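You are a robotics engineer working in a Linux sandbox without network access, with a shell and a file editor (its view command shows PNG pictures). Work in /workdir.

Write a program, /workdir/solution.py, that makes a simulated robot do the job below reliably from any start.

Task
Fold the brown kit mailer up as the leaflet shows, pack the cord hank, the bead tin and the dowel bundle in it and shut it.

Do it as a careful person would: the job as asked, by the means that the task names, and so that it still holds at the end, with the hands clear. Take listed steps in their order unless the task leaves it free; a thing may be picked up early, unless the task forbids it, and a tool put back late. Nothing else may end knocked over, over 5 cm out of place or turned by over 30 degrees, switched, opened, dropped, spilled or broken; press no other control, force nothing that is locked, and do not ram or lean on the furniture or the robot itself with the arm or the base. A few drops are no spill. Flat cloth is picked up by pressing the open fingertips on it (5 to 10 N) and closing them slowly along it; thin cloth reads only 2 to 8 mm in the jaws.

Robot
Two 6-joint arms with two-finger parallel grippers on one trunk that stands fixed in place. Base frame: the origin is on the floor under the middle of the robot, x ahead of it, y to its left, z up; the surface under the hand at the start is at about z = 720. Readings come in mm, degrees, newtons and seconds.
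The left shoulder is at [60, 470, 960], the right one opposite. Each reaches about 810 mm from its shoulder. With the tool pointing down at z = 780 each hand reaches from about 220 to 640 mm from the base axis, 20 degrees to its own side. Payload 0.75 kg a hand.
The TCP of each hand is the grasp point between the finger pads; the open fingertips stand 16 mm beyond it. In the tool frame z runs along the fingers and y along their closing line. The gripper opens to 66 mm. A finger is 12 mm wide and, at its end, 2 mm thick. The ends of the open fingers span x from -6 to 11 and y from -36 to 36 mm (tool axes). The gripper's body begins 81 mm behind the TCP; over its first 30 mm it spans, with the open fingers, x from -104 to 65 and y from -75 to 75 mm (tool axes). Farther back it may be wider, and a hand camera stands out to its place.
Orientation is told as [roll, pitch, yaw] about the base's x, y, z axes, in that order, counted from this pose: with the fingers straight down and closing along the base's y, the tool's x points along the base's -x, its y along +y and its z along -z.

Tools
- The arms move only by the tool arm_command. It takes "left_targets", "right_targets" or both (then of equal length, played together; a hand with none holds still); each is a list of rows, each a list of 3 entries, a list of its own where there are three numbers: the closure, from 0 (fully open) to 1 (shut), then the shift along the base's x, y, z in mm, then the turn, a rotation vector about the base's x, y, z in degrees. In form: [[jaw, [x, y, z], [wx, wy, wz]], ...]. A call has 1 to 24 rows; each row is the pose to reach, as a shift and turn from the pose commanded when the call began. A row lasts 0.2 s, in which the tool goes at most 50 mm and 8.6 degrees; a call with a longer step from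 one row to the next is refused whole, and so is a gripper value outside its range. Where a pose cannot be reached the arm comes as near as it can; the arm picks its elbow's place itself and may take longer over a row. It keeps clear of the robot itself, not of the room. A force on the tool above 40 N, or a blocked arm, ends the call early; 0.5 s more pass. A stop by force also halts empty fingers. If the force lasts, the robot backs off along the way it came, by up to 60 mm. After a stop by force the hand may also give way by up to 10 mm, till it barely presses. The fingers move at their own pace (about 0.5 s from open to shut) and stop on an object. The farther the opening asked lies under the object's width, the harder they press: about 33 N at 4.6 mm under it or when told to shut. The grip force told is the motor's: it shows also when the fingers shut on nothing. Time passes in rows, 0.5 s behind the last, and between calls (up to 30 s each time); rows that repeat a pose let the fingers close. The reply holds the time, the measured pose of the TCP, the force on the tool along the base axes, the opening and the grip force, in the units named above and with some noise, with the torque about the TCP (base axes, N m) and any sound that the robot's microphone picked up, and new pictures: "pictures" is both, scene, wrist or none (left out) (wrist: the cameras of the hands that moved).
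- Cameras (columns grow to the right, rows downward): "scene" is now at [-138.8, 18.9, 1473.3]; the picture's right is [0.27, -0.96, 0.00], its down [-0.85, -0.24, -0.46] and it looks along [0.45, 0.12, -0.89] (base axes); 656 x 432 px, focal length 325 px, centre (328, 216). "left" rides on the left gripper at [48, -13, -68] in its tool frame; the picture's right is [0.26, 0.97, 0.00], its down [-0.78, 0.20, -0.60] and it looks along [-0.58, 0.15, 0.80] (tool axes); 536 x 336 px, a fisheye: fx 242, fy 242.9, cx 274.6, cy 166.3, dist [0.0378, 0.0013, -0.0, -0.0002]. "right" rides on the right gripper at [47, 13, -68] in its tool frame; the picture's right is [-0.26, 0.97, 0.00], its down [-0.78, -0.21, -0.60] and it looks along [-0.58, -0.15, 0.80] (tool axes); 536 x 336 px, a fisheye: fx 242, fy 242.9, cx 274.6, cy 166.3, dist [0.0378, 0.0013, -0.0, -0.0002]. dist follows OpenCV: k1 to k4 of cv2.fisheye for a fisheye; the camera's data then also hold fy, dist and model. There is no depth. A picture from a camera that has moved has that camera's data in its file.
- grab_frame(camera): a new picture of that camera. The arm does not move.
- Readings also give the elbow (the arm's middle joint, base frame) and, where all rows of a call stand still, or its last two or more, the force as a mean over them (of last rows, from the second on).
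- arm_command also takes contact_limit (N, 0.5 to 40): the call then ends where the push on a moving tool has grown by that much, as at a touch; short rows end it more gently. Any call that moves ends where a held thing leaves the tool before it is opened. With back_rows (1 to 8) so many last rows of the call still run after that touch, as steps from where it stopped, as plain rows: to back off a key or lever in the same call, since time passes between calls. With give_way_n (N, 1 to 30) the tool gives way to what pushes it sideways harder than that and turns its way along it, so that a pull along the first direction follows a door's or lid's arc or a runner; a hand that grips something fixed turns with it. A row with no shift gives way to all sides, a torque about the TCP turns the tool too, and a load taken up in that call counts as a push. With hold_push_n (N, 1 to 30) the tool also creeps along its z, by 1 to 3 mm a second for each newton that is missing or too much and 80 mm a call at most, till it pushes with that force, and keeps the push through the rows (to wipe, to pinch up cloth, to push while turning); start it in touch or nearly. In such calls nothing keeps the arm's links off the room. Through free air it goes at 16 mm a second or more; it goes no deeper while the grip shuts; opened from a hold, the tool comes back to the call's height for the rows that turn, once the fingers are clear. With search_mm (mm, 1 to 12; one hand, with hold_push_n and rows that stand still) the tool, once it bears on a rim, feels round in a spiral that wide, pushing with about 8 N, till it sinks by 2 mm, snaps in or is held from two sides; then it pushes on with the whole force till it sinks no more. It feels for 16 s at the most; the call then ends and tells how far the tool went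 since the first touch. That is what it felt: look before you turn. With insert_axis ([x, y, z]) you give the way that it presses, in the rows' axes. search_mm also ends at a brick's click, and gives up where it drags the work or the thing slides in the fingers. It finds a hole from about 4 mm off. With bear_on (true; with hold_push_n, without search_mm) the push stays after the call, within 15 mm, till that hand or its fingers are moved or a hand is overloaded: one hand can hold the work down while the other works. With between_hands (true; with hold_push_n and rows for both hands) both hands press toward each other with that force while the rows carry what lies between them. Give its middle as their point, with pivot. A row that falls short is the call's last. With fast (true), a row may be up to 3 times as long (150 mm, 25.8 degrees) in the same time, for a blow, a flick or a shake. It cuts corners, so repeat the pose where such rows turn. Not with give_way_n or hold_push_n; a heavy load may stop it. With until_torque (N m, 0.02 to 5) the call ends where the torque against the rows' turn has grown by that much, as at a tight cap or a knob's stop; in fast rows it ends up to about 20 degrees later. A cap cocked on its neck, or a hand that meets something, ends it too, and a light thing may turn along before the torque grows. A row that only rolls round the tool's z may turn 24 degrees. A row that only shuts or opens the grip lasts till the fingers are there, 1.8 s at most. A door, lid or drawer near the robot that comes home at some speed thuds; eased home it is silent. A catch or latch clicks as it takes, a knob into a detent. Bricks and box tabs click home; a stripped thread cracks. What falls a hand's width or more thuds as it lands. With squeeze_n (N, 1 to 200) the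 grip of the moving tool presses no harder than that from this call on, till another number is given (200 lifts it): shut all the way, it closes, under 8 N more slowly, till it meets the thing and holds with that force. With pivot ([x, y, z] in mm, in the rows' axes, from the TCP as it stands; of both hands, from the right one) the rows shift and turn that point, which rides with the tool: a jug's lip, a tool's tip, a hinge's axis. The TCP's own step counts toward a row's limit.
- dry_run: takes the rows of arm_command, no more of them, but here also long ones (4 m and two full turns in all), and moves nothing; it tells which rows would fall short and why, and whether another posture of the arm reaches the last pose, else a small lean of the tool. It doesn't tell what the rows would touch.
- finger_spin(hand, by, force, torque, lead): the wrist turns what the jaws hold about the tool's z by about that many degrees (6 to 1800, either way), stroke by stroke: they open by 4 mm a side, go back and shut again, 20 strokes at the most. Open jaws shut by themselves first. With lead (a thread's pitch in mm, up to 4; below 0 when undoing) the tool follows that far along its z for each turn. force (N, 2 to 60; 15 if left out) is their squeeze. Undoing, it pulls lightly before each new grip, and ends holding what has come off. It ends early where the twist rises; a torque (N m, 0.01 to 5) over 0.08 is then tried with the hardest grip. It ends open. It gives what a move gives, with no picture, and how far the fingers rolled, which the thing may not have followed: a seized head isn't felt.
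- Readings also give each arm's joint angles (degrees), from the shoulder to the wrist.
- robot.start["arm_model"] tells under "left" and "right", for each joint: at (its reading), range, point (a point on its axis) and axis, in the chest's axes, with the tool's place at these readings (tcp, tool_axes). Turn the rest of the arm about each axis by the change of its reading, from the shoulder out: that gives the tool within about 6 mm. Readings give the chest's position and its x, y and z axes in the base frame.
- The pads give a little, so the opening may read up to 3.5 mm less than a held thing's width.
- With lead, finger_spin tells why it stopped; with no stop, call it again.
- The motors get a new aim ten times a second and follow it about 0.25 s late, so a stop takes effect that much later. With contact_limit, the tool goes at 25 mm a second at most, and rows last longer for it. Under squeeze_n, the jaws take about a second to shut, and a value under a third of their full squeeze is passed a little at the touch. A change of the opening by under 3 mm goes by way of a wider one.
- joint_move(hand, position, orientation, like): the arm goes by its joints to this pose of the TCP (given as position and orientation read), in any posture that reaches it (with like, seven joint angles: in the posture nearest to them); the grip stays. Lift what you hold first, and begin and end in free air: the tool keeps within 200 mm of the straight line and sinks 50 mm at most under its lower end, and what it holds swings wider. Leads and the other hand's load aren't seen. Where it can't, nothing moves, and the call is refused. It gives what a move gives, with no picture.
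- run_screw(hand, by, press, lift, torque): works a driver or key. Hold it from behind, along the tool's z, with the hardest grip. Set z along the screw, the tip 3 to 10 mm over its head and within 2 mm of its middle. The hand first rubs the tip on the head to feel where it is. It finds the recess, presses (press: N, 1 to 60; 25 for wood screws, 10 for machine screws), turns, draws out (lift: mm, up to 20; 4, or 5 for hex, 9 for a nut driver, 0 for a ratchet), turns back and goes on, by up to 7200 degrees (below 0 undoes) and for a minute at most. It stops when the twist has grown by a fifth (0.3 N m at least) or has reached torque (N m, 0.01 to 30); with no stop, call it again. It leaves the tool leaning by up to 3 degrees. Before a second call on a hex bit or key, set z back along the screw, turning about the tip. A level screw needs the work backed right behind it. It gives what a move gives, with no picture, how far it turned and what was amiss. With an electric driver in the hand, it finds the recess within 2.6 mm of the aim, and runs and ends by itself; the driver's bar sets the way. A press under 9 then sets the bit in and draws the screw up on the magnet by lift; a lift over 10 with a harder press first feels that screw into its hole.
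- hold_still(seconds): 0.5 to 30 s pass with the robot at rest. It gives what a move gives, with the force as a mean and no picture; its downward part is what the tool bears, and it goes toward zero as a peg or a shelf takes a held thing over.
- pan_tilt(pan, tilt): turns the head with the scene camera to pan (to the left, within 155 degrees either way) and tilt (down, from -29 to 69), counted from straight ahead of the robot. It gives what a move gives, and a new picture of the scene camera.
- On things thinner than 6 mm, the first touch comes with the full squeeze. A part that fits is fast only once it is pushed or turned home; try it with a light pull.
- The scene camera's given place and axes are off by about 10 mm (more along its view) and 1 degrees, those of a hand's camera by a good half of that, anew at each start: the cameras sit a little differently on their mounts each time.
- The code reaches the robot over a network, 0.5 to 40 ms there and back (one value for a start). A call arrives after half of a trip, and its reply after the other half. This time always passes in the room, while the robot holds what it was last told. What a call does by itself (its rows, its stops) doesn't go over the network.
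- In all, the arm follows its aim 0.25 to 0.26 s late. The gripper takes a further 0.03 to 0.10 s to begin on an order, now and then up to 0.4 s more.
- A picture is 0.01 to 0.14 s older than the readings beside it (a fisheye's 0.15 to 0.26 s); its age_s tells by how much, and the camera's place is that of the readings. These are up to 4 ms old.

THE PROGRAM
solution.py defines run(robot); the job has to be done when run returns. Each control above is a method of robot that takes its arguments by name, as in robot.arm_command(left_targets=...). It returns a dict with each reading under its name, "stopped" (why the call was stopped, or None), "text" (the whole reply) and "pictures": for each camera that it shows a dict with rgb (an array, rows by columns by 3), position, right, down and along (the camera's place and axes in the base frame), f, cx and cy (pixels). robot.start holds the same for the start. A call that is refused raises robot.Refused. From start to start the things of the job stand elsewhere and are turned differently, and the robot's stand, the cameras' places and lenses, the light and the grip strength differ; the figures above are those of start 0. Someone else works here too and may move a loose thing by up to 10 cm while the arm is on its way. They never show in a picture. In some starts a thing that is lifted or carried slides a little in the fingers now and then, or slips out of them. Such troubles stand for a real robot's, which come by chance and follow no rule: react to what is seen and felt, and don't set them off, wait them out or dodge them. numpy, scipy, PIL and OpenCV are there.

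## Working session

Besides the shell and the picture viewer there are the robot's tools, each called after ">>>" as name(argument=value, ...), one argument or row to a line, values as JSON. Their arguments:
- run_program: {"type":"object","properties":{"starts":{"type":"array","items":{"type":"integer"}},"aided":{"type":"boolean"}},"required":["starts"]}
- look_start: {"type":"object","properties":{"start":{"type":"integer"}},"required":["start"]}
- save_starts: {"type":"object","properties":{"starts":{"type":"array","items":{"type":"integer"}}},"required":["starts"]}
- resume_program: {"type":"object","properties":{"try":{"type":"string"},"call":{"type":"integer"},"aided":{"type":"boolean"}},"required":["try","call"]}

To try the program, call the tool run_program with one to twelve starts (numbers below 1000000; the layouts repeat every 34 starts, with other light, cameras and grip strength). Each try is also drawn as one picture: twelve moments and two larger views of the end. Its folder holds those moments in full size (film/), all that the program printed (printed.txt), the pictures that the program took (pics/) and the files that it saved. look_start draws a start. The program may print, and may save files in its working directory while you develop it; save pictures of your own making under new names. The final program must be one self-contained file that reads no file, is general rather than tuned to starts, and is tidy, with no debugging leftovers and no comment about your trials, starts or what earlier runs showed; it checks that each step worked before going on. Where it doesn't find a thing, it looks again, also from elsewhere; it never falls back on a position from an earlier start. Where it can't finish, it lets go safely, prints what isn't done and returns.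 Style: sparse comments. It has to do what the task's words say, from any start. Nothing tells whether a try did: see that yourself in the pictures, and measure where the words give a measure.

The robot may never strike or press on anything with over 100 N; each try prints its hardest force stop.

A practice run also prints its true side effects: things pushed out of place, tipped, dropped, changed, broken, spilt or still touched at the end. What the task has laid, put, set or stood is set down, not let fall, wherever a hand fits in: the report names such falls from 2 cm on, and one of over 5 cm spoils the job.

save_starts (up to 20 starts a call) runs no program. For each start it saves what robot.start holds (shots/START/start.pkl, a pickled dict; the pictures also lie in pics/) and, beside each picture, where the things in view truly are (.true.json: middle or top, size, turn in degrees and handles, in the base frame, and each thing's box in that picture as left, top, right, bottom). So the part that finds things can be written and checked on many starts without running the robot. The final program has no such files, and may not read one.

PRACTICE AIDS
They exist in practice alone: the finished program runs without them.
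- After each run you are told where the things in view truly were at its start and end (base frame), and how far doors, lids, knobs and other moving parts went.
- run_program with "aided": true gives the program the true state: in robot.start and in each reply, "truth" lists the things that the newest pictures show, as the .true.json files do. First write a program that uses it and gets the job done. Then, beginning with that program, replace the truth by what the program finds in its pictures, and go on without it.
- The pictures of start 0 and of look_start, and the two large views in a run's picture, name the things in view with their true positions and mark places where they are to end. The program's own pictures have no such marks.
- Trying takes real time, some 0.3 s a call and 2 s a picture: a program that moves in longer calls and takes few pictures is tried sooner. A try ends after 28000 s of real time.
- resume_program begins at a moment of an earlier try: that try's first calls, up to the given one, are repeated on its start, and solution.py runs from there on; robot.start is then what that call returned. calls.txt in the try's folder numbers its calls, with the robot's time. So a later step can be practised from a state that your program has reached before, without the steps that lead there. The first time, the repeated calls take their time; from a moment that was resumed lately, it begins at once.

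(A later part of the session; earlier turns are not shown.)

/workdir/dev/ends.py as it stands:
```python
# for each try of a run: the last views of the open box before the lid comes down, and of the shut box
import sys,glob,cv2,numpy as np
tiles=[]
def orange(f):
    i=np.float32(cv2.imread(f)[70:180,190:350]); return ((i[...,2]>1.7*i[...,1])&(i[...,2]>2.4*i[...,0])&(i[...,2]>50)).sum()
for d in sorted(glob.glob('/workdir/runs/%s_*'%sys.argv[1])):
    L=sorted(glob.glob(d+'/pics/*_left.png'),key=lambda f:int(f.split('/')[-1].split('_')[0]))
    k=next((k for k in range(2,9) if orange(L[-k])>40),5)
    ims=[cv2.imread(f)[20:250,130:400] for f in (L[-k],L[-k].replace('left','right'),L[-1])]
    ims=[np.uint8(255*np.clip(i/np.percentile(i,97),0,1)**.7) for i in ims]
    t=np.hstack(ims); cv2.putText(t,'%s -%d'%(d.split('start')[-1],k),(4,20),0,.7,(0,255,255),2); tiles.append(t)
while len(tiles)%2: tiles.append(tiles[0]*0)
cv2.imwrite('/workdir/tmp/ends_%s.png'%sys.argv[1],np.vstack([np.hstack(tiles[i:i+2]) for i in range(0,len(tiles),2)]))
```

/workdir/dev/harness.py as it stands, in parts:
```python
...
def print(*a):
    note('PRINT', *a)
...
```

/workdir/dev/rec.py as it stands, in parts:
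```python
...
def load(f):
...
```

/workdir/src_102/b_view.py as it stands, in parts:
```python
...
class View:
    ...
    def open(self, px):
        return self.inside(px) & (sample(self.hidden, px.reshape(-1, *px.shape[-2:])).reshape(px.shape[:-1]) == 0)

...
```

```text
start 5031: the program ran to its end; ended at 1225 s after 504 calls; force stops 0; side effects: none; picture: runs/105_start5031/film.png
truly, at the start (base frame, mm): brown kit mailer middle [244.0, 111.0, 721.0], turned -78.0 degrees; cord hank middle [540.0, 274.0, 730.0], turned 102.0 degrees; brown kit mailer inside top [248.0, 112.0, 723.0], turned -78.0 degrees; bead tin middle [416.0, 349.0, 730.0], turned -45.0 degrees; dowel bundle middle [434.0, -171.0, 728.0], turned -32.0 degrees; brown kit mailer right outer wall middle [270.0, -9.0, 721.0], turned to -0.0 degrees (shut 90.0, open 0.0); brown kit mailer right wall top middle [277.0, -40.0, 721.0], turned to 0.0 degrees (shut 90.0, open 0.0); brown kit mailer right back ear middle [348.0, 17.0, 721.0], turned to 0.0 degrees (shut 90.0, open 0.0); brown kit mailer right inner wall middle [284.0, -72.0, 721.0], turned to 0.0 degrees (shut 90.0, open 0.0); brown kit mailer right front ear middle [189.0, -18.0, 721.0], turned to -0.0 degrees (shut 90.0, open 0.0); yellow cord peg middle [327.0, 417.0, 730.0], turned -90.0 degrees; brown kit mailer back wall middle [326.0, 129.0, 721.0], turned to -0.0 degrees (shut 90.0, open 0.0); brown kit mailer right lid wing middle [428.0, 45.0, 721.0], turned to 0.0 degrees (shut 90.0, open 0.0); brown kit mailer front wall middle [164.0, 93.0, 721.0], turned to -0.0 degrees (shut 90.0, open 0.0); brown kit mailer left lid wing middle [384.0, 247.0, 721.0], turned to 0.0 degrees (shut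 90.0, open 0.0); brown kit mailer left back ear middle [300.0, 239.0, 721.0], turned to 0.0 degrees (shut 90.0, open 0.0)
truly, at the end (base frame, mm): brown kit mailer left wall top middle [393.0, 96.0, 779.0], turned to 93.1 degrees (shut 90.0, open 0.0); brown kit mailer right wall top middle [407.0, -84.0, 779.0], turned to 93.0 degrees (shut 90.0, open 0.0); brown kit mailer left lid wing middle [394.0, 88.0, 756.0], turned to 90.1 degrees (shut 90.0, open 0.0); brown kit mailer left outer wall middle [393.0, 99.0, 751.0], turned to 89.5 degrees (shut 90.0, open 0.0); brown kit mailer left inner wall middle [394.0, 92.0, 751.0], turned to 86.2 degrees (shut 90.0, open 0.0); brown kit mailer right lid wing middle [407.0, -75.0, 756.0], turned to 92.5 degrees (shut 90.0, open 0.0); brown kit mailer right outer wall middle [407.0, -88.0, 751.0], turned to 89.5 degrees (shut 90.0, open 0.0); brown kit mailer right inner wall middle [406.0, -80.0, 751.0], turned to 86.3 degrees (shut 90.0, open 0.0); brown kit mailer lid middle [400.0, 6.0, 777.0], turned to 91.2 degrees (shut 90.0, open 0.0); brown kit mailer front wall middle [346.0, 2.0, 750.0], turned to 89.1 degrees (shut 90.0, open 0.0); brown kit mailer back wall middle [453.0, 10.0, 751.0], turned to 91.3 degrees (shut 90.0, open 0.0); yellow cord peg middle [327.0, 417.0, 730.0], turned -90.0 degrees; yellow swag cord middle [239.0, 485.0, 724.0]; green cord peg middle [492.0, 468.0, 730.0], turned -90.0 degrees; mailer leaflet middle [709.0, 20.0, 838.0], turned -90.0 degrees; green swag cord middle [422.0, 510.0, 725.0]
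truly, parts that move: brown kit mailer right outer wall turns from 90 (shut) to 0 (open) degrees: -0 at the start, -0.3 to 90.7 on the way, 89.5 at the end; brown kit mailer right wall top turns from 90 (shut) to 0 (open) degrees: 0 at the start, -0.9 to 97.6 on the way, 93 at the end; brown kit mailer right back ear turns from 90 (shut) to 0 (open) degrees: 0 at the start, -19.3 to 146.7 on the way, 89.5 at the end; brown kit mailer right inner wall turns from 90 (shut) to 0 (open) degrees: 0 at the start, -0.6 to 104.2 on the way, 86.3 at the end; brown kit mailer right front ear turns from 90 (shut) to 0 (open) degrees: -0 at the start, -13.4 to 155.4 on the way, 89.5 at the end; brown kit mailer back wall turns from 90 (shut) to 0 (open) degrees: -0 at the start, -0 to 97.3 on the way, 91.3 at the end; brown kit mailer right lid wing turns from 90 (shut) to 0 (open) degrees: 0 at the start, -16.6 to 156.1 on the way, 92.5 at the end; brown kit mailer front wall turns from 90 (shut) to 0 (open) degrees: -0 at the start, -0 to 141.9 on the way, 89.1 at the end
roll the right wall: a flap slid off the right fingertip
pack the dowel bundle: stopped in row 3 (right hand): the held thing left the tool; the commanded pose is now the measured one
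The mailer is folded, packed and shut.

start 5032: the program ran to its end; ended at 1204 s after 488 calls; force stops 0; side effects: none; picture: runs/105_start5032/film.png
truly, at the start (base frame, mm): brown kit mailer middle [267.0, 48.0, 721.0], turned -91.0 degrees; cord hank middle [363.0, 245.0, 730.0], turned 143.0 degrees; brown kit mailer inside top [271.0, 48.0, 723.0], turned -91.0 degrees; bead tin middle [518.0, 270.0, 730.0], turned -143.0 degrees; dowel bundle middle [355.0, -247.0, 728.0], turned 6.0 degrees; brown kit mailer right back ear middle [347.0, -68.0, 721.0], turned to 0.0 degrees (shut 90.0, open 0.0); brown kit mailer right outer wall middle [265.0, -75.0, 721.0], turned to -0.0 degrees (shut 90.0, open 0.0); brown kit mailer right lid wing middle [430.0, -59.0, 721.0], turned to 0.0 degrees (shut 90.0, open 0.0); brown kit mailer right wall top middle [264.0, -107.0, 721.0], turned to 0.0 degrees (shut 90.0, open 0.0); brown kit mailer right inner wall middle [263.0, -139.0, 721.0], turned to 0.0 degrees (shut 90.0, open 0.0); brown kit mailer back wall middle [351.0, 46.0, 721.0], turned to -0.0 degrees (shut 90.0, open 0.0); yellow cord peg middle [327.0, 367.0, 730.0], turned -90.0 degrees; brown kit mailer lid middle [432.0, 44.0, 721.0], turned to -0.0 degrees (shut 90.0, open 0.0); brown kit mailer left inner wall middle [271.0, 234.0, 721.0], turned to 0.0 degrees (shut 90.0, open 0.0); brown kit mailer right front ear middle [183.0, -64.0, 721.0], turned to -0.0 degrees (shut 90.0, open 0.0); brown kit mailer left wall top middle [271.0, 203.0, 721.0], turned to 0.0 degrees (shut 90.0, open 0.0)
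truly, at the end (base frame, mm): brown kit mailer left wall top middle [397.0, 110.0, 779.0], turned to 90.5 degrees (shut 90.0, open 0.0); brown kit mailer right wall top middle [432.0, -67.0, 780.0], turned to 90.3 degrees (shut 90.0, open 0.0); brown kit mailer left lid wing middle [399.0, 103.0, 756.0], turned to 88.9 degrees (shut 90.0, open 0.0); brown kit mailer left outer wall middle [397.0, 114.0, 751.0], turned to 89.5 degrees (shut 90.0, open 0.0); brown kit mailer right lid wing middle [431.0, -59.0, 756.0], turned to 88.9 degrees (shut 90.0, open 0.0); brown kit mailer left inner wall middle [398.0, 107.0, 751.0], turned to 88.8 degrees (shut 90.0, open 0.0); brown kit mailer right outer wall middle [433.0, -70.0, 751.0], turned to 89.5 degrees (shut 90.0, open 0.0); brown kit mailer right inner wall middle [431.0, -63.0, 751.0], turned to 89.0 degrees (shut 90.0, open 0.0); brown kit mailer lid middle [415.0, 22.0, 777.0], turned to 91.2 degrees (shut 90.0, open 0.0); brown kit mailer front wall middle [361.0, 11.0, 750.0], turned to 89.1 degrees (shut 90.0, open 0.0); brown kit mailer back wall middle [467.0, 32.0, 751.0], turned to 91.3 degrees (shut 90.0, open 0.0); yellow cord peg middle [327.0, 367.0, 730.0], turned -90.0 degrees; yellow swag cord middle [239.0, 435.0, 724.0]; green cord peg middle [492.0, 418.0, 730.0], turned -90.0 degrees; green swag cord middle [422.0, 460.0, 725.0]; mailer leaflet middle [709.0, -30.0, 838.0], turned -90.0 degrees
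truly, parts that move: brown kit mailer right back ear turns from 90 (shut) to 0 (open) degrees: 0 at the start, -20 to 144.4 on the way, 89.5 at the end; brown kit mailer right outer wall turns from 90 (shut) to 0 (open) degrees: -0 at the start, -0.1 to 90.7 on the way, 89.5 at the end; brown kit mailer right lid wing turns from 90 (shut) to 0 (open) degrees: 0 at the start, -14.6 to 149.9 on the way, 88.9 at the end; brown kit mailer right wall top turns from 90 (shut) to 0 (open) degrees: 0 at the start, -0.7 to 98.4 on the way, 90.3 at the end; brown kit mailer right inner wall turns from 90 (shut) to 0 (open) degrees: 0 at the start, 0 to 108.6 on the way, 89 at the end; brown kit mailer back wall turns from 90 (shut) to 0 (open) degrees: -0 at the start, -0.1 to 98.1 on the way, 91.3 at the end; brown kit mailer lid turns from 90 (shut) to 0 (open) degrees: -0 at the start, -3.1 to 91.2 on the way, 91.2 at the end; brown kit mailer left inner wall turns from 90 (shut) to 0 (open) degrees: 0 at the start, 0 to 109.3 on the way, 88.8 at the end
pack the cord hank: the cord hank is not in the fingers
The mailer is folded, packed and shut.

start 5033: the program ran to its end; ended at 1189 s after 466 calls; force stops 0; side effects: none; picture: runs/105_start5033/film.png
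truly, at the start (base frame, mm): brown kit mailer middle [379.0, -1.0, 721.0], turned -58.0 degrees; cord hank middle [491.0, 312.0, 730.0], turned -153.0 degrees; brown kit mailer inside top [382.0, 1.0, 723.0], turned -58.0 degrees; bead tin middle [321.0, 296.0, 730.0], turned -82.0 degrees; dowel bundle middle [547.0, -303.0, 728.0], turned 34.0 degrees; brown kit mailer left back ear middle [388.0, 139.0, 721.0], turned to 0.0 degrees (shut 90.0, open 0.0); brown kit mailer left lid wing middle [464.0, 174.0, 721.0], turned to 0.0 degrees (shut 90.0, open 0.0); brown kit mailer left wall top middle [297.0, 130.0, 721.0], turned to 0.0 degrees (shut 90.0, open 0.0); brown kit mailer left inner wall middle [280.0, 157.0, 721.0], turned to 0.0 degrees (shut 90.0, open 0.0); brown kit mailer left outer wall middle [314.0, 103.0, 721.0], turned to -0.0 degrees (shut 90.0, open 0.0); brown kit mailer front wall middle [309.0, -45.0, 721.0], turned to 0.0 degrees (shut 90.0, open 0.0); brown kit mailer right front ear middle [370.0, -140.0, 721.0], turned to -0.0 degrees (shut 90.0, open 0.0); brown kit mailer right outer wall middle [444.0, -105.0, 721.0], turned to -0.0 degrees (shut 90.0, open 0.0); brown kit mailer back wall middle [449.0, 43.0, 721.0], turned to -0.0 degrees (shut 90.0, open 0.0); brown kit mailer right wall top middle [461.0, -132.0, 721.0], turned to 0.0 degrees (shut 90.0, open 0.0); brown kit mailer lid middle [518.0, 87.0, 721.0], turned to -0.0 degrees (shut 90.0, open 0.0)
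truly, at the end (base frame, mm): brown kit mailer left wall top middle [405.0, 84.0, 779.0], turned to 90.6 degrees (shut 90.0, open 0.0); brown kit mailer right wall top middle [411.0, -96.0, 780.0], turned to 89.3 degrees (shut 90.0, open 0.0); brown kit mailer left lid wing middle [406.0, 76.0, 756.0], turned to 89.5 degrees (shut 90.0, open 0.0); brown kit mailer left outer wall middle [405.0, 88.0, 751.0], turned to 89.5 degrees (shut 90.0, open 0.0); brown kit mailer left inner wall middle [405.0, 80.0, 751.0], turned to 88.7 degrees (shut 90.0, open 0.0); brown kit mailer right lid wing middle [412.0, -87.0, 756.0], turned to 92.2 degrees (shut 90.0, open 0.0); brown kit mailer right outer wall middle [412.0, -99.0, 751.0], turned to 89.5 degrees (shut 90.0, open 0.0); brown kit mailer right inner wall middle [411.0, -92.0, 751.0], turned to 90.0 degrees (shut 90.0, open 0.0); brown kit mailer lid middle [408.0, -6.0, 777.0], turned to 91.2 degrees (shut 90.0, open 0.0); brown kit mailer front wall middle [354.0, -8.0, 750.0], turned to 89.1 degrees (shut 90.0, open 0.0); brown kit mailer back wall middle [461.0, -4.0, 751.0], turned to 91.3 degrees (shut 90.0, open 0.0); yellow cord peg middle [427.0, 417.0, 730.0], turned -90.0 degrees; yellow swag cord middle [339.0, 485.0, 724.0]; green cord peg middle [592.0, 468.0, 730.0], turned -90.0 degrees
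truly, parts that move: brown kit mailer left back ear turns from 90 (shut) to 0 (open) degrees: 0 at the start, -18.1 to 142 on the way, 89.5 at the end; brown kit mailer left lid wing turns from 90 (shut) to 0 (open) degrees: 0 at the start, 0 to 151.2 on the way, 89.5 at the end; brown kit mailer left wall top turns from 90 (shut) to 0 (open) degrees: 0 at the start, -0.9 to 95.4 on the way, 90.6 at the end; brown kit mailer left inner wall turns from 90 (shut) to 0 (open) degrees: 0 at the start, 0 to 109.4 on the way, 88.7 at the end; brown kit mailer left outer wall turns from 90 (shut) to 0 (open) degrees: -0 at the start, -0.6 to 90.6 on the way, 89.5 at the end; brown kit mailer front wall turns from 90 (shut) to 0 (open) degrees: 0 at the start, 0 to 144.9 on the way, 89.1 at the end; brown kit mailer right front ear turns from 90 (shut) to 0 (open) degrees: -0 at the start, -20.3 to 149.3 on the way, 89.5 at the end; brown kit mailer right outer wall turns from 90 (shut) to 0 (open) degrees: -0 at the start, -0.3 to 90.5 on the way, 89.5 at the end
The mailer is folded, packed and shut.

start 5039: the program ran to its end; ended at 1188 s after 497 calls; force stops 0; side effects: none; picture: runs/105_start5039/film.png
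truly, at the start (base frame, mm): brown kit mailer middle [307.0, -37.0, 721.0], turned -80.0 degrees; cord hank middle [456.0, 221.0, 730.0], turned -76.0 degrees; brown kit mailer inside top [311.0, -36.0, 723.0], turned -80.0 degrees; bead tin middle [360.0, 311.0, 730.0], turned 70.0 degrees; dowel bundle middle [448.0, -257.0, 728.0], turned 89.0 degrees; yellow cord peg middle [327.0, 367.0, 730.0], turned -90.0 degrees; brown kit mailer left inner wall middle [274.0, 147.0, 721.0], turned to 0.0 degrees (shut 90.0, open 0.0); brown kit mailer left back ear middle [367.0, 89.0, 721.0], turned to 0.0 degrees (shut 90.0, open 0.0); brown kit mailer left lid wing middle [451.0, 94.0, 721.0], turned to 0.0 degrees (shut 90.0, open 0.0); green cord peg middle [492.0, 418.0, 730.0], turned -90.0 degrees; brown kit mailer left wall top middle [280.0, 116.0, 721.0], turned to 0.0 degrees (shut 90.0, open 0.0); green swag cord middle [422.0, 460.0, 725.0]; brown kit mailer left outer wall middle [285.0, 84.0, 721.0], turned to -0.0 degrees (shut 90.0, open 0.0); brown kit mailer right outer wall middle [328.0, -157.0, 721.0], turned to -0.0 degrees (shut 90.0, open 0.0); brown kit mailer right back ear middle [407.0, -134.0, 721.0], turned to 0.0 degrees (shut 90.0, open 0.0); brown kit mailer right wall top middle [334.0, -189.0, 721.0], turned to 0.0 degrees (shut 90.0, open 0.0)
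truly, at the end (base frame, mm): brown kit mailer left wall top middle [404.0, 43.0, 779.0], turned to 93.5 degrees (shut 90.0, open 0.0); brown kit mailer right wall top middle [413.0, -138.0, 779.0], turned to 93.2 degrees (shut 90.0, open 0.0); brown kit mailer right front ear middle [380.0, -139.0, 751.0], turned to 89.4 degrees (shut 90.0, open 0.0); brown kit mailer left front ear middle [371.0, 41.0, 751.0], turned to 89.4 degrees (shut 90.0, open 0.0); brown kit mailer left outer wall middle [404.0, 46.0, 751.0], turned to 89.5 degrees (shut 90.0, open 0.0); brown kit mailer left lid wing middle [405.0, 34.0, 756.0], turned to 91.7 degrees (shut 90.0, open 0.0); brown kit mailer right outer wall middle [413.0, -141.0, 751.0], turned to 89.5 degrees (shut 90.0, open 0.0); brown kit mailer right lid wing middle [413.0, -128.0, 756.0], turned to 94.9 degrees (shut 90.0, open 0.0); brown kit mailer right inner wall middle [412.0, -134.0, 751.0], turned to 86.0 degrees (shut 90.0, open 0.0); brown kit mailer left inner wall middle [404.0, 39.0, 751.0], turned to 85.8 degrees (shut 90.0, open 0.0); brown kit mailer lid middle [409.0, -47.0, 777.0], turned to 91.3 degrees (shut 90.0, open 0.0); brown kit mailer front wall middle [352.0, -50.0, 750.0], turned to 84.8 degrees (shut 90.0, open 0.0); brown kit mailer tuck flap middle [357.0, -50.0, 749.0], turned to 88.1 degrees (shut 90.0, open 0.0); brown kit mailer back wall middle [462.0, -45.0, 751.0], turned to 91.3 degrees (shut 90.0, open 0.0); yellow cord peg middle [327.0, 367.0, 730.0], turned -90.0 degrees; yellow swag cord middle [239.0, 435.0, 724.0]
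truly, parts that move: brown kit mailer left inner wall turns from 90 (shut) to 0 (open) degrees: 0 at the start, 0 to 108 on the way, 85.8 at the end; brown kit mailer left back ear turns from 90 (shut) to 0 (open) degrees: 0 at the start, -19.1 to 149.1 on the way, 89.5 at the end; brown kit mailer left lid wing turns from 90 (shut) to 0 (open) degrees: 0 at the start, -1.8 to 154.8 on the way, 91.7 at the end; brown kit mailer left wall top turns from 90 (shut) to 0 (open) degrees: 0 at the start, -0.8 to 98 on the way, 93.5 at the end; brown kit mailer left outer wall turns from 90 (shut) to 0 (open) degrees: -0 at the start, -0.3 to 90.5 on the way, 89.5 at the end; brown kit mailer right outer wall turns from 90 (shut) to 0 (open) degrees: -0 at the start, -0.3 to 90.6 on the way, 89.5 at the end; brown kit mailer right back ear turns from 90 (shut) to 0 (open) degrees: 0 at the start, -19.1 to 145.7 on the way, 89.4 at the end; brown kit mailer right wall top turns from 90 (shut) to 0 (open) degrees: 0 at the start, -0.8 to 98.4 on the way, 93.2 at the end
The mailer is folded, packed and shut.
```

```bash
cd /workdir && cmp solution.py tmp/final_103.py && echo same && python3 dev/ends.py 105 && ls -la tmp/ends_105.png && wc -l solution.py
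```

```text
same
-rw-r--r-- 1 agent agent 3559945 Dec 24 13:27 tmp/ends_105.png
2025 solution.py
```

View /workdir/tmp/ends_105.png

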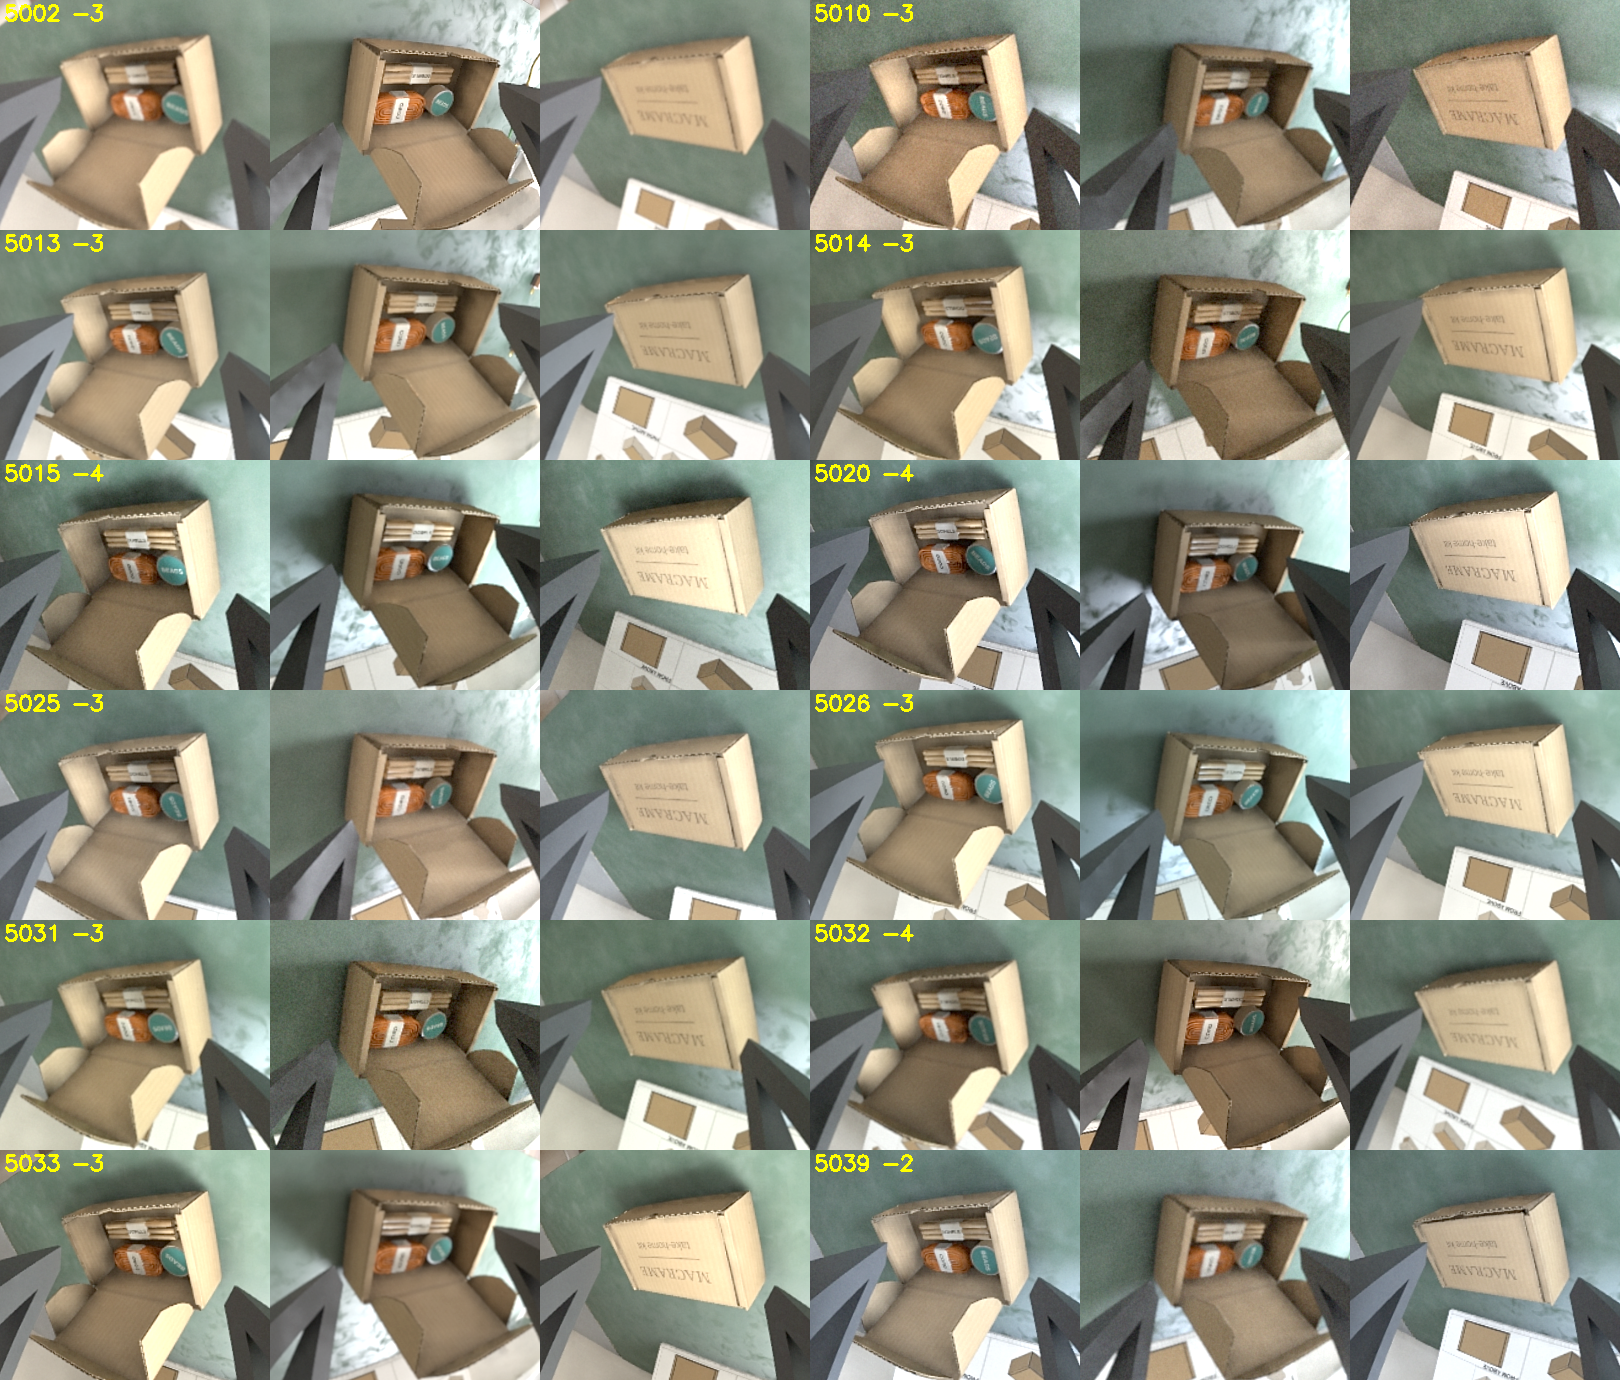

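```bash
cd /workdir && ls; cat dev/ends.py; ls -d tries/105* runs/105* 2>/dev/null | head
```

```text
__pycache__
build.sh
dev
mk.py
old
pics
runs
shots
solution.py
src
src_083
src_086
src_092
src_102
src_103
src_pre_wb
src_sq
start0
tmp
# for each try of a run: the last views of the open box before the lid comes down, and of the shut box
import sys,glob,cv2,numpy as np
tiles=[]
def orange(f):
    i=np.float32(cv2.imread(f)[70:180,190:350]); return ((i[...,2]>1.7*i[...,1])&(i[...,2]>2.4*i[...,0])&(i[...,2]>50)).sum()
for d in sorted(glob.glob('/workdir/runs/%s_*'%sys.argv[1])):
    L=sorted(glob.glob(d+'/pics/*_left.png'),key=lambda f:int(f.split('/')[-1].split('_')[0]))
    k=next((k for k in range(2,9) if orange(L[-k])>40),5)
    ims=[cv2.imread(f)[20:250,130:400] for f in (L[-k],L[-k].replace('left','right'),L[-1])]
    ims=[np.uint8(255*np.clip(i/np.percentile(i,97),0,1)**.7) for i in ims]
    t=np.hstack(ims); cv2.putText(t,'%s -%d'%(d.split('start')[-1],k),(4,20),0,.7,(0,255,255),2); tiles.append(t)
while len(tiles)%2: tiles.append(tiles[0]*0)
cv2.imwrite('/workdir/tmp/ends_%s.png'%sys.argv[1],np.vstack([np.hstack(tiles[i:i+2]) for i in range(0,len(tiles),2)]))
runs/105_start5002
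runs/105_start5010
runs/105_start5013
runs/105_start5014
runs/105_start5015
runs/105_start5020
runs/105_start5025
runs/105_start5026
runs/105_start5031
runs/105_start5032
```

```bash
cd /workdir && ls runs/105_start5039 runs/105_start5039/film; cat runs/105_start5039/printed.txt | tail -30; tail -30 runs/105_start5039/calls.txt | cut -c1-200; grep -n "def shut_lid" -A75 src/g_job.py
```

```text
runs/105_start5039:
calls.txt
film
film.png
pics
printed.txt
solution.py

runs/105_start5039/film:
00_0s.png
01_41s.png
02_91s.png
03_175s.png
04_302s.png
05_475s.png
06_578s.png
07_652s.png
08_786s.png
09_950s.png
10_1084s.png
11_1188s.png
The mailer is folded, packed and shut.
468 1103.6 s arm_command
469 1106.7 s arm_command
470 1115.2 s hold_still
471 1116.9 s arm_command
472 1118.2 s arm_command
473 1123.4 s arm_command
474 1128.3 s arm_command
475 1128.3 s grab_frame
476 1135.7 s arm_command
477 1139.4 s arm_command
478 1140.1 s arm_command
479 1141.6 s arm_command
480 1142.9 s arm_command
481 1144.0 s arm_command
482 1144.8 s arm_command
483 1146.1 s arm_command
484 1147.9 s arm_command
485 1149.5 s arm_command
486 1150.9 s arm_command
487 1152.4 s arm_command
488 1154.3 s arm_command
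489 1155.8 s arm_command
490 1157.5 s arm_command
491 1158.4 s arm_command
492 1159.3 s arm_command
493 1179.8 s hold_still
494 1181.3 s arm_command
495 1184.9 s arm_command
496 1188.4 s arm_command
497 1188.4 s grab_frame
130:    def shut_lid(self):
131-        def close():
132-            if self.angles['lid'] > 68:
133-                return self.press_lid('left')
134-            if self.angles['lid'] > 18:
135-                self.try_once('open the lid again', self.in_place(lambda: self.fold_tuck('left')), ('lid', 'tuck', 'back'))
136-                self.fold_flaps()
137-            self.in_place(self.shut)()
138-
139-        shut = self.within(86, 108, 'lid')
140-        self.attempt('shut the lid', self.within(89, 108, 'lid'), close, ('lid', 'tuck'), 3)
141-        self.ensure('shut the lid', shut, close, 'lid', 'tuck', tries=2)
142-        self.attempt('square the mailer', self.within(88, 100, 'front'), self.square_lid, ('lid', 'tuck'), 2)
143-        self.ensure('keep the lid shut', shut, close, 'lid', 'tuck', tries=2)
144-
145-    STEPS = [('find the mailer and the things', set_up), ('clear the table', clear_table),
146-             ('raise the front and back walls', raise_walls), ('turn in the ears', turn_in_ears),
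147-             ('roll the side walls', roll_sides), ('pack the things', pack_things),
148-             ('fold the wings and the tuck flap', fold_flaps), ('shut the lid', shut_lid)]
149-
150-
151-def run(robot):
152-    job = Job(robot)
153-    for i, (_, step) in enumerate(Job.STEPS):
154-        try:
155-            step(job)
156-        except (Trouble, robot.Refused) as trouble:
157-            job.withdraw()
158-            print('Stopped: %s. Not done: %s.' % (trouble, '; '.join(what for what, _ in Job.STEPS[i:])))
159-            return
160-    print('The mailer is folded, packed and shut.')
```

```bash
cd /workdir && grep -n "def square_lid" -B2 -A60 src/*.py | cut -c1-170; wc -l src/*.py
```

```text
src/e_fold.py-469-        self.hands.go(hand, above(61), above(100), step=10)
src/e_fold.py-470-
src/e_fold.py:471:    def square_lid(self):
src/e_fold.py-472-        """Presses front and back wall toward each other, so that the lid closes up to the front wall."""
src/e_fold.py-473-        def beside(x, z, force=0.):
src/e_fold.py-474-            return {h: self.pose(h, (x * SIDE[h], 0, z), 32, 0, -90, push=(-force * SIDE[h], 0, 0)) for h in SIDE}
src/e_fold.py-475-
src/e_fold.py-476-        def go(*steps, **options):
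src/e_fold.py-477-            self.hands.move({h: [step[h] for step in steps] for h in SIDE}, **options)
src/e_fold.py-478-
src/e_fold.py-479-        self.travel(beside(78, 105))
src/e_fold.py-480-        go(beside(78, 48), step=25, free=.7)
src/e_fold.py-481-        go(beside(59, 48), beside(59, 48, 3), step=5)
src/e_fold.py-482-        if not 118 < self.tip('left')[0] - self.tip('right')[0] < 140:
src/e_fold.py-483-            raise Trouble('the fingers missed the walls')
src/e_fold.py-484-        self.hands.wait(10)
src/e_fold.py-485-        self.angles['front'] = 90
src/e_fold.py-486-        go(beside(76, 48), beside(78, 105), step=15)
   277 src/a_geom.py
   105 src/b_view.py
   187 src/c_blank.py
    79 src/c_panels.py
   209 src/c_see.py
    88 src/c_things.py
   224 src/d_bench.py
   486 src/e_fold.py
   210 src/f_pack.py
   160 src/g_job.py
  2025 total
```

View /workdir/runs/105_start5039/film.png

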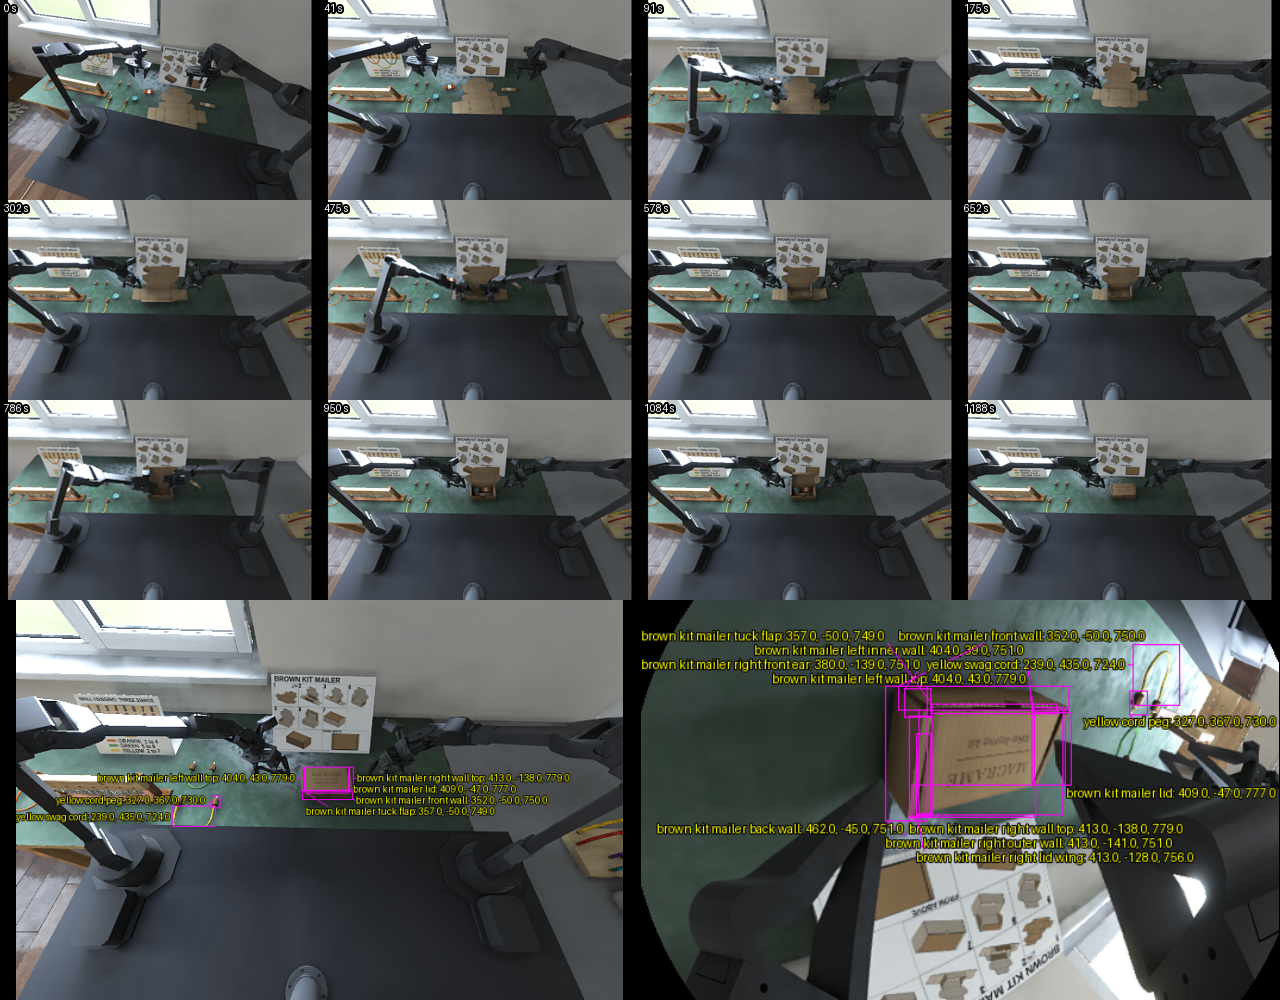

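```bash
cd /workdir && sed -n 1,130p src/g_job.py; sed -n 395,470p src/e_fold.py
```

```text
# ---------------------------------------------------------------- the job

class Job(Packer):
    leeway = 1.

    def try_once(self, what, act, panels=()):
        """Does a step as far as it goes, then looks at what has come of it."""
        try:
            act()
        except (Trouble, self.robot.Refused) as trouble:
            print('%s: %s' % (what, trouble))
            self.withdraw()
        self.observe(*panels)

    def attempt(self, what, done, act, panels, tries):
        for _ in range(tries):
            if not done():
                self.try_once(what, act, panels)
        return done()

    def ensure(self, what, done, act, *panels, tries=4):
        if not self.attempt(what, done, act, panels, tries):
            raise Trouble('could not ' + what)

    def within(self, low, high, *panels):
        return lambda: all(low <= self.angles[name] <= high for name in panels)

    def improve(self, what, panel, least, act, *others):
        """least: the angle that will do, and the one that is worth a second try."""
        self.attempt(what, self.within(least[1], 115, panel), act, (panel, *others), 2)
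        self.ensure(what, self.within(least[0], 115, panel), act, panel, *others, tries=2)

    def slide_to(self, goal):
        slide, near = (self.carry, vec(16, 28, 6)) if self.angles['front'] > 70 else (self.drag, vec(10, 15, 3.5))
        self.attempt('slide the mailer into place', lambda: (np.abs(self.box.values() - goal.values()) < near * self.leeway).all(),
                     lambda: slide(goal), (), 3)

    def in_place(self, act, stand=1):
        """The same act, once the mailer is where the hands reach best."""
        def placed():
            self.slide_to(self.stands[stand])
            try:
                act()
            except OutOfReach:
                self.leeway = .5
                raise
        return placed

    def set_up(self):
        for last in (False, False, True):
            try:
                self.calibrate()
                break
            except Trouble:
                if last:
                    raise
        self.survey()
        y = np.clip(self.box.y, -20, 10)
        self.stands = Frame(np.clip(self.box.x, 308, 320), y, 0), Frame(402, y, 0)

    def clear_table(self):
        first, second = self.stands
        blank = (card_points(Frame(0, 0, 0), {}) * (1, 1, 0))[::3]
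        busy = np.vstack([Frame(*(self.box.values() * (1 - f) + first.values() * f))(blank) for f in np.linspace(0, 1, 6)] +
                         [second(block((0, -130, 85, -265, 265), (0, -130, 85, -265, 265))),
                          first(block((0, 140, 205, -250, 0), (0, 140, 205, -250, 0)))])
        tree = cKDTree(busy)
        for name in sorted(SIZES, key=lambda name: -SIZES[name][0]):
            def clear():
                place = self.places[name]
                stretch = np.linalg.norm((place.origin - shoulder(self.hand_for(name)))[:2])
                return tree.query(footprint(name, place))[0].min() > 7 and stretch < 575
            self.handle(name, 'move the %s out of the way' % name, clear, lambda: self.park(name, busy))

    def handle(self, name, what, done, act):
        for _ in range(6):
            if done():
                return
            try:
                act()
            except (Trouble, self.robot.Refused) as trouble:
                print('%s: %s' % (what, trouble))
                self.put_back()
                self.withdraw()
                self.locate(name, self.observe())
        if not done():
            raise Trouble('could not ' + what)

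    def raise_walls(self):
        self.ensure('lift the lid', self.within(25, 100, 'back'), self.in_place(self.lift_lid, 0), 'back', 'lid', 'right wing', tries=7)
        self.ensure('raise the back wall', self.within(75, 100, 'back'), self.in_place(self.raise_back), 'back', 'lid', 'right wing')
        self.ensure('flatten the right wing', self.within(-20, 14, 'right wing'), self.in_place(self.flatten_wing), 'right wing', 'back', 'lid')
        self.ensure('lift the front wall', self.within(24, 100, 'front'), self.in_place(self.lift_front), 'front', 'right front ear', tries=7)
        self.improve('raise the front wall', 'front', (76, 82), self.raise_front, 'right front ear', 'left front ear')

    def turn_in_ears(self):
        for hand in ('right', 'left'):
            ears = {wall: '%s %s ear' % (hand, wall) for wall in ('back', 'front')}
            turn_in = self.in_place(lambda: self.turn_ears(hand, [wall for wall, ear in ears.items() if self.angles[ear] < 74]))
            self.ensure('turn in the %s ears' % hand, self.within(74, 100, *ears.values()), turn_in, *ears, *ears.values())
        self.try_once('square the walls', lambda: self.square_walls('left'), ('front', 'back'))

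    def roll_sides(self):
        for hand in ('right', 'left'):
            parts = [hand + ' ' + part for part in ('outer', 'top', 'inner')]

            def rolled():
                return hand in self.latched and self.angles[parts[0]] > 78 and sum(map(self.angles.get, parts[1:])) > 150

            self.ensure('roll the %s wall' % hand, rolled, self.in_place(lambda: self.roll_side(hand)), *parts, tries=12)
            self.fixed.update(dict.fromkeys(parts + [hand + ' front ear', hand + ' back ear'], 90.))
            self.try_once('seat the %s wall' % hand, lambda: self.seat_side(hand))

    def packed(self, name):
        return (np.abs(self.box.local(self.places[name].origin)[:2]) < (48, 78)).all()

    def pack_things(self):
        for name in SLOTS_IN_BOX:
            self.handle(name, 'pack the ' + name, lambda: self.packed(name), lambda: self.pack(name))

    def fold_flaps(self):
        self.ensure('fold the tuck flap', self.within(48, 100, 'tuck'), self.in_place(lambda: self.fold_tuck('left')), 'tuck', 'back', 'lid')
        for hand in SIDE:
            wing, tops = hand + ' wing', [160, 158, 154, 147]
            self.ensure('crease the ' + wing, self.within(24, 115, wing), self.in_place(lambda: self.crease_wing(hand)), wing, 'back', 'lid')
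            self.improve('fold the ' + wing, wing, (83, 86), self.in_place(lambda: self.fold_wing(hand, tops.pop())), 'back', 'lid')

    def shut_lid(self):
        self.steady(OTHER[hand], pinched(start, 40, 75))
        self.hands.reach(hand, pinched(start, 40, 40))
        self.hands.reach(hand, pinched(start, 40))
        self.hands.go(hand, pinched(start), rest=3, squeeze_n=33)
        if not 1 < self.hands[hand].gap < 7:
            raise Trouble('the fingers missed the ' + name)
        self.hands.go(hand, *map(pinched, (*np.arange(start + 10, 60, 10), 66)), step=8, swing=5)
        self.hands.wait(2)
        self.hands.go(hand, *map(pinched, (56, 46, 38)), pinched(38, 24), rest=2)
        self.hands.go(hand, pinched(38, 24, 60))
        self.angles[name] = 36
        self.unpin()

    def fold_wing(self, hand, top):
        name, flip, start = hand + ' wing', vec(1, SIDE[hand], 1), self.angles[hand + ' wing']

        def pushed(e, force=2., gap=2.):
            p, R = folded(dict(self.angles, **{name: e}))[name]
            at = flip * (p + R @ (flip * (166, 117, -gap)))
            at[0] -= force * np.interp(e, (65, 90, 150), (4.5, 0, -2.6))
            return self.pose(hand, at, 65, 0, 180, push=force * (R[:, 2] * flip - max(0, cos(e)) * UP))

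        self.steady(OTHER[hand], pushed(start, 0, 70))
        self.hands.reach(hand, pushed(start, 0, 24))
        self.hands.go(hand, *[pushed(e) for e in (start, 45, 65, 90, 110, 125, 138, top) if e >= start], step=12)
        self.hands.wait(8)
        self.hands.go(hand, *[pushed(e, 0) for e in (125, 100, 75)], pushed(75, 0, 60), step=25)
        self.angles[name] = 88
        self.unpin()

    def roof(self, hand, slope, tuck, rafter=33., back=90., wider=0.):
        """The fingers on lid and tuck flap, which stand between them like a roof."""
        flip, half = vec(1, SIDE[hand], 1), (180 - tuck) / 2
        ridge = vec(54 + 58 * cos(back) - 104.7 * cos(slope), 55, CARD / 2 + 58 * sin(back) + 104.7 * sin(slope))
        middle = vec(cos(slope + half), 0, -sin(slope + half))
        y, z = -SIDE[hand] * vec(sin(slope + half), 0, cos(slope + half)), flip * (cos(60) * middle - sin(60) * OUT)
        return Way(self.box(flip * (ridge + (rafter * cos(half) - 4) * middle)), self.box.R @ np.c_[np.cross(y, z), y, z],
                   min(66, 2 * rafter * sin(half) + CARD * cos(half) + wider))

    def shut(self):
        """Brings the lid down, steers the tuck flap behind the front wall and presses."""
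        start, go = 180 - self.angles['back'] - self.angles['lid'], self.hands.go
        entries = {h: self.roof(h, start, self.angles['tuck'], 31, self.angles['back'], 14) for h in SIDE}
        hand = max(SIDE, key=lambda h: self.hands[h].margin(*entries[h][:2]))
        way, flip = entries[hand], vec(1, SIDE[hand], 1)

        def pressed(slope, roll, jaw, force=0., r=74.):
            R = self.roof(hand, 55 - roll, 110).R
            p = self.box(flip * (54 - r * cos(slope) + 1.4 * sin(slope), 55, 60 + r * sin(slope) + 1.4 * cos(slope)))
            return Way(p - R[:, 1] * np.sign(R[:, 1] @ self.box.R[:, 0]) * jaw / 2, R, jaw, -force * UP)

        self.steady(OTHER[hand], shifted(way, -90 * way.R[:, 2]), 16)
        self.hands.reach(hand, shifted(way, -35 * way.R[:, 2]))
        go(hand, way)
        go(hand, self.roof(hand, start - 7, 100, 31, 87), step=10)
        for slope in (70, 55, 42, 32, 20):
            go(hand, self.roof(hand, slope, 110), step=10, free=.3)
            if slope == 32:
                self.unpin((0, 30, 25))
        go(hand, pressed(16, 20, 42, 1), pressed(10, 5, 56, 2), step=8)
        go(hand, pressed(5, 0, 64, 3), pressed(0, 0, 64, 5), step=8)
        go(hand, pressed(0, 0, 64, 12), pressed(0, 0, 64, 12, 78))
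        self.hands.wait(20)
        self.angles.update(lid=90, tuck=89, back=90, front=84)
        go(hand, pressed(0, 0, 64, 0, 78), pressed(25, 0, 64), step=10)

    def press_lid(self, hand):
        def above(z, down=0.):
            return self.pose(hand, (-30, 10, z), 20, 10, push=(0, 0, -down))
        self.travel({hand: above(125)})
        self.hands.go(hand, above(105), free=.6)
        self.hands.go(hand, above(61, 2), above(61, 12), step=6)
        self.hands.wait(20)
        self.angles.update(lid=90, tuck=89, back=90)
        self.hands.go(hand, above(61), above(100), step=10)
```

```bash
cd /workdir && ls shots/5026 shots/5026/pics 2>/dev/null; python3 - <<'E'
import json,glob
for f in glob.glob('shots/5026/pics/*scene*.true.json'):
    d=json.load(open(f))
    L=d if isinstance(d,list) else d.get('things',d)
    for t in L:
        if 'leaf' in json.dumps(t).lower(): print(t)
E
cat runs/105_start5026/printed.txt; grep -n "def observe" -A45 src/d_bench.py
```

```text
shots/5026:
pics
start.pkl

shots/5026/pics:
000_left.json
000_left.png
000_left.true.json
000_right.json
000_right.png
000_right.true.json
000_scene.json
000_scene.png
000_scene.true.json
lift the lid: a flap slid off the right fingertip
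slide the mailer into place: stopped in row 5 (left hand): the force on the tool passed its limit at 40 N (the readings are from after the stop); the commanded pose is now the measured one
lift the front wall: a flap slid off the right fingertip
lift the front wall: stopped in row 8 (left hand): the force on the tool passed its limit at 40 N (the readings are from after the stop); the commanded pose is now the measured one
The mailer is folded, packed and shut.
160:    def observe(self, *changed):
161-        """Finds the mailer anew, and the angles of the panels that may have changed."""
162-        for higher, needed in ((0, .62), (45, .58), (0, .5)):
163-            views = self.views({h: shifted(self.station(h), higher * UP) for h in SIDE}) + [self.look_down()]
164-            self.box, self.angles = self.fit(views, changed)
165-            if self.share > needed:
166-                return views
167-        raise Trouble('the mailer is not to be made out')
168-
169-    def fit(self, views, changed):
170-        guesses = [self.angles, self.seen] if surprise(self.seen, self.angles) > .6 else [self.angles]
171-        if self.angles['lid'] > 80:
172-            guesses += [dict(self.angles, lid=lid, tuck=177 - lid) for lid in (78, 66)]
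173-        shape = find_shape(views, self.box, guesses, changed)
174-        self.share, self.seen = shape.share, dict(shape.angles, **self.fixed)
175-        return shape.box, dict(self.seen)
176-
177-    def balanced(self, camera, views):
178-        self.hands.gains[camera] = white_balance(views, self.box)
179-        return [self.hands.view(camera, view.data) for view in views]
180-
181-    def find_blank(self):
182-        self.hands.move({h: [Way(vec(330, 330 * SIDE[h], 950), DOWN, 66)] for h in SIDE}, free=.6)
183-        for pan, tilt in ((0, 58), (15, 64), (-15, 52), (0, 68)):
184-            picture = self.hands.take(self.robot.pan_tilt(pan=pan, tilt=tilt))['pictures']['scene']
185-            for gains in (1., (1.15, 1, .92), (.87, 1, 1.08)):
186-                score, self.box, _ = search_blank(View(picture, gains=gains), (330, 0), 280, np.arange(-60, 61, 3))
187-                if score > .4:
188-                    return self.balanced('scene', [self.hands.view('scene', picture)])[0]
189-        raise Trouble('the flat mailer is not to be seen')
190-
191-    def calibrate(self):
192-        """The blank serves as the pattern for setting both arms and all cameras in one frame."""
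193-        scene, views = self.find_blank(), {h: [] for h in SIDE}
194-        for at, *angles in (((0, 130, 150), 30, -10, 0), ((-10, 125, 90), 50, 0, 0), ((40, 130, 120), 15, 0, 90),
195-                            ((100, 120, 130), 20, 10, 120), ((10, 170, 70), 25, 20, 70), ((-20, 110, 110), 10, -15, 30),
196-                            ((-30, 143, 177), 35, 0, 30)):
197-            goals = {}
198-            for h in SIDE:
199-                for out in range(0, 200, 15):
200-                    tip, R = self.pose(h, at, *angles)[:2]
201-                    way = Way(tip + out * unit(vec(-.3, SIDE[h], 0)), R, 66)
202-                    way.p[0] += max(0, DECK[0] + 15 - hand_points(way)[:, 0].min())
203-                    if self.hands[h].margin(way.p, R) > 6:
204-                        goals[h] = way
205-                        break
```

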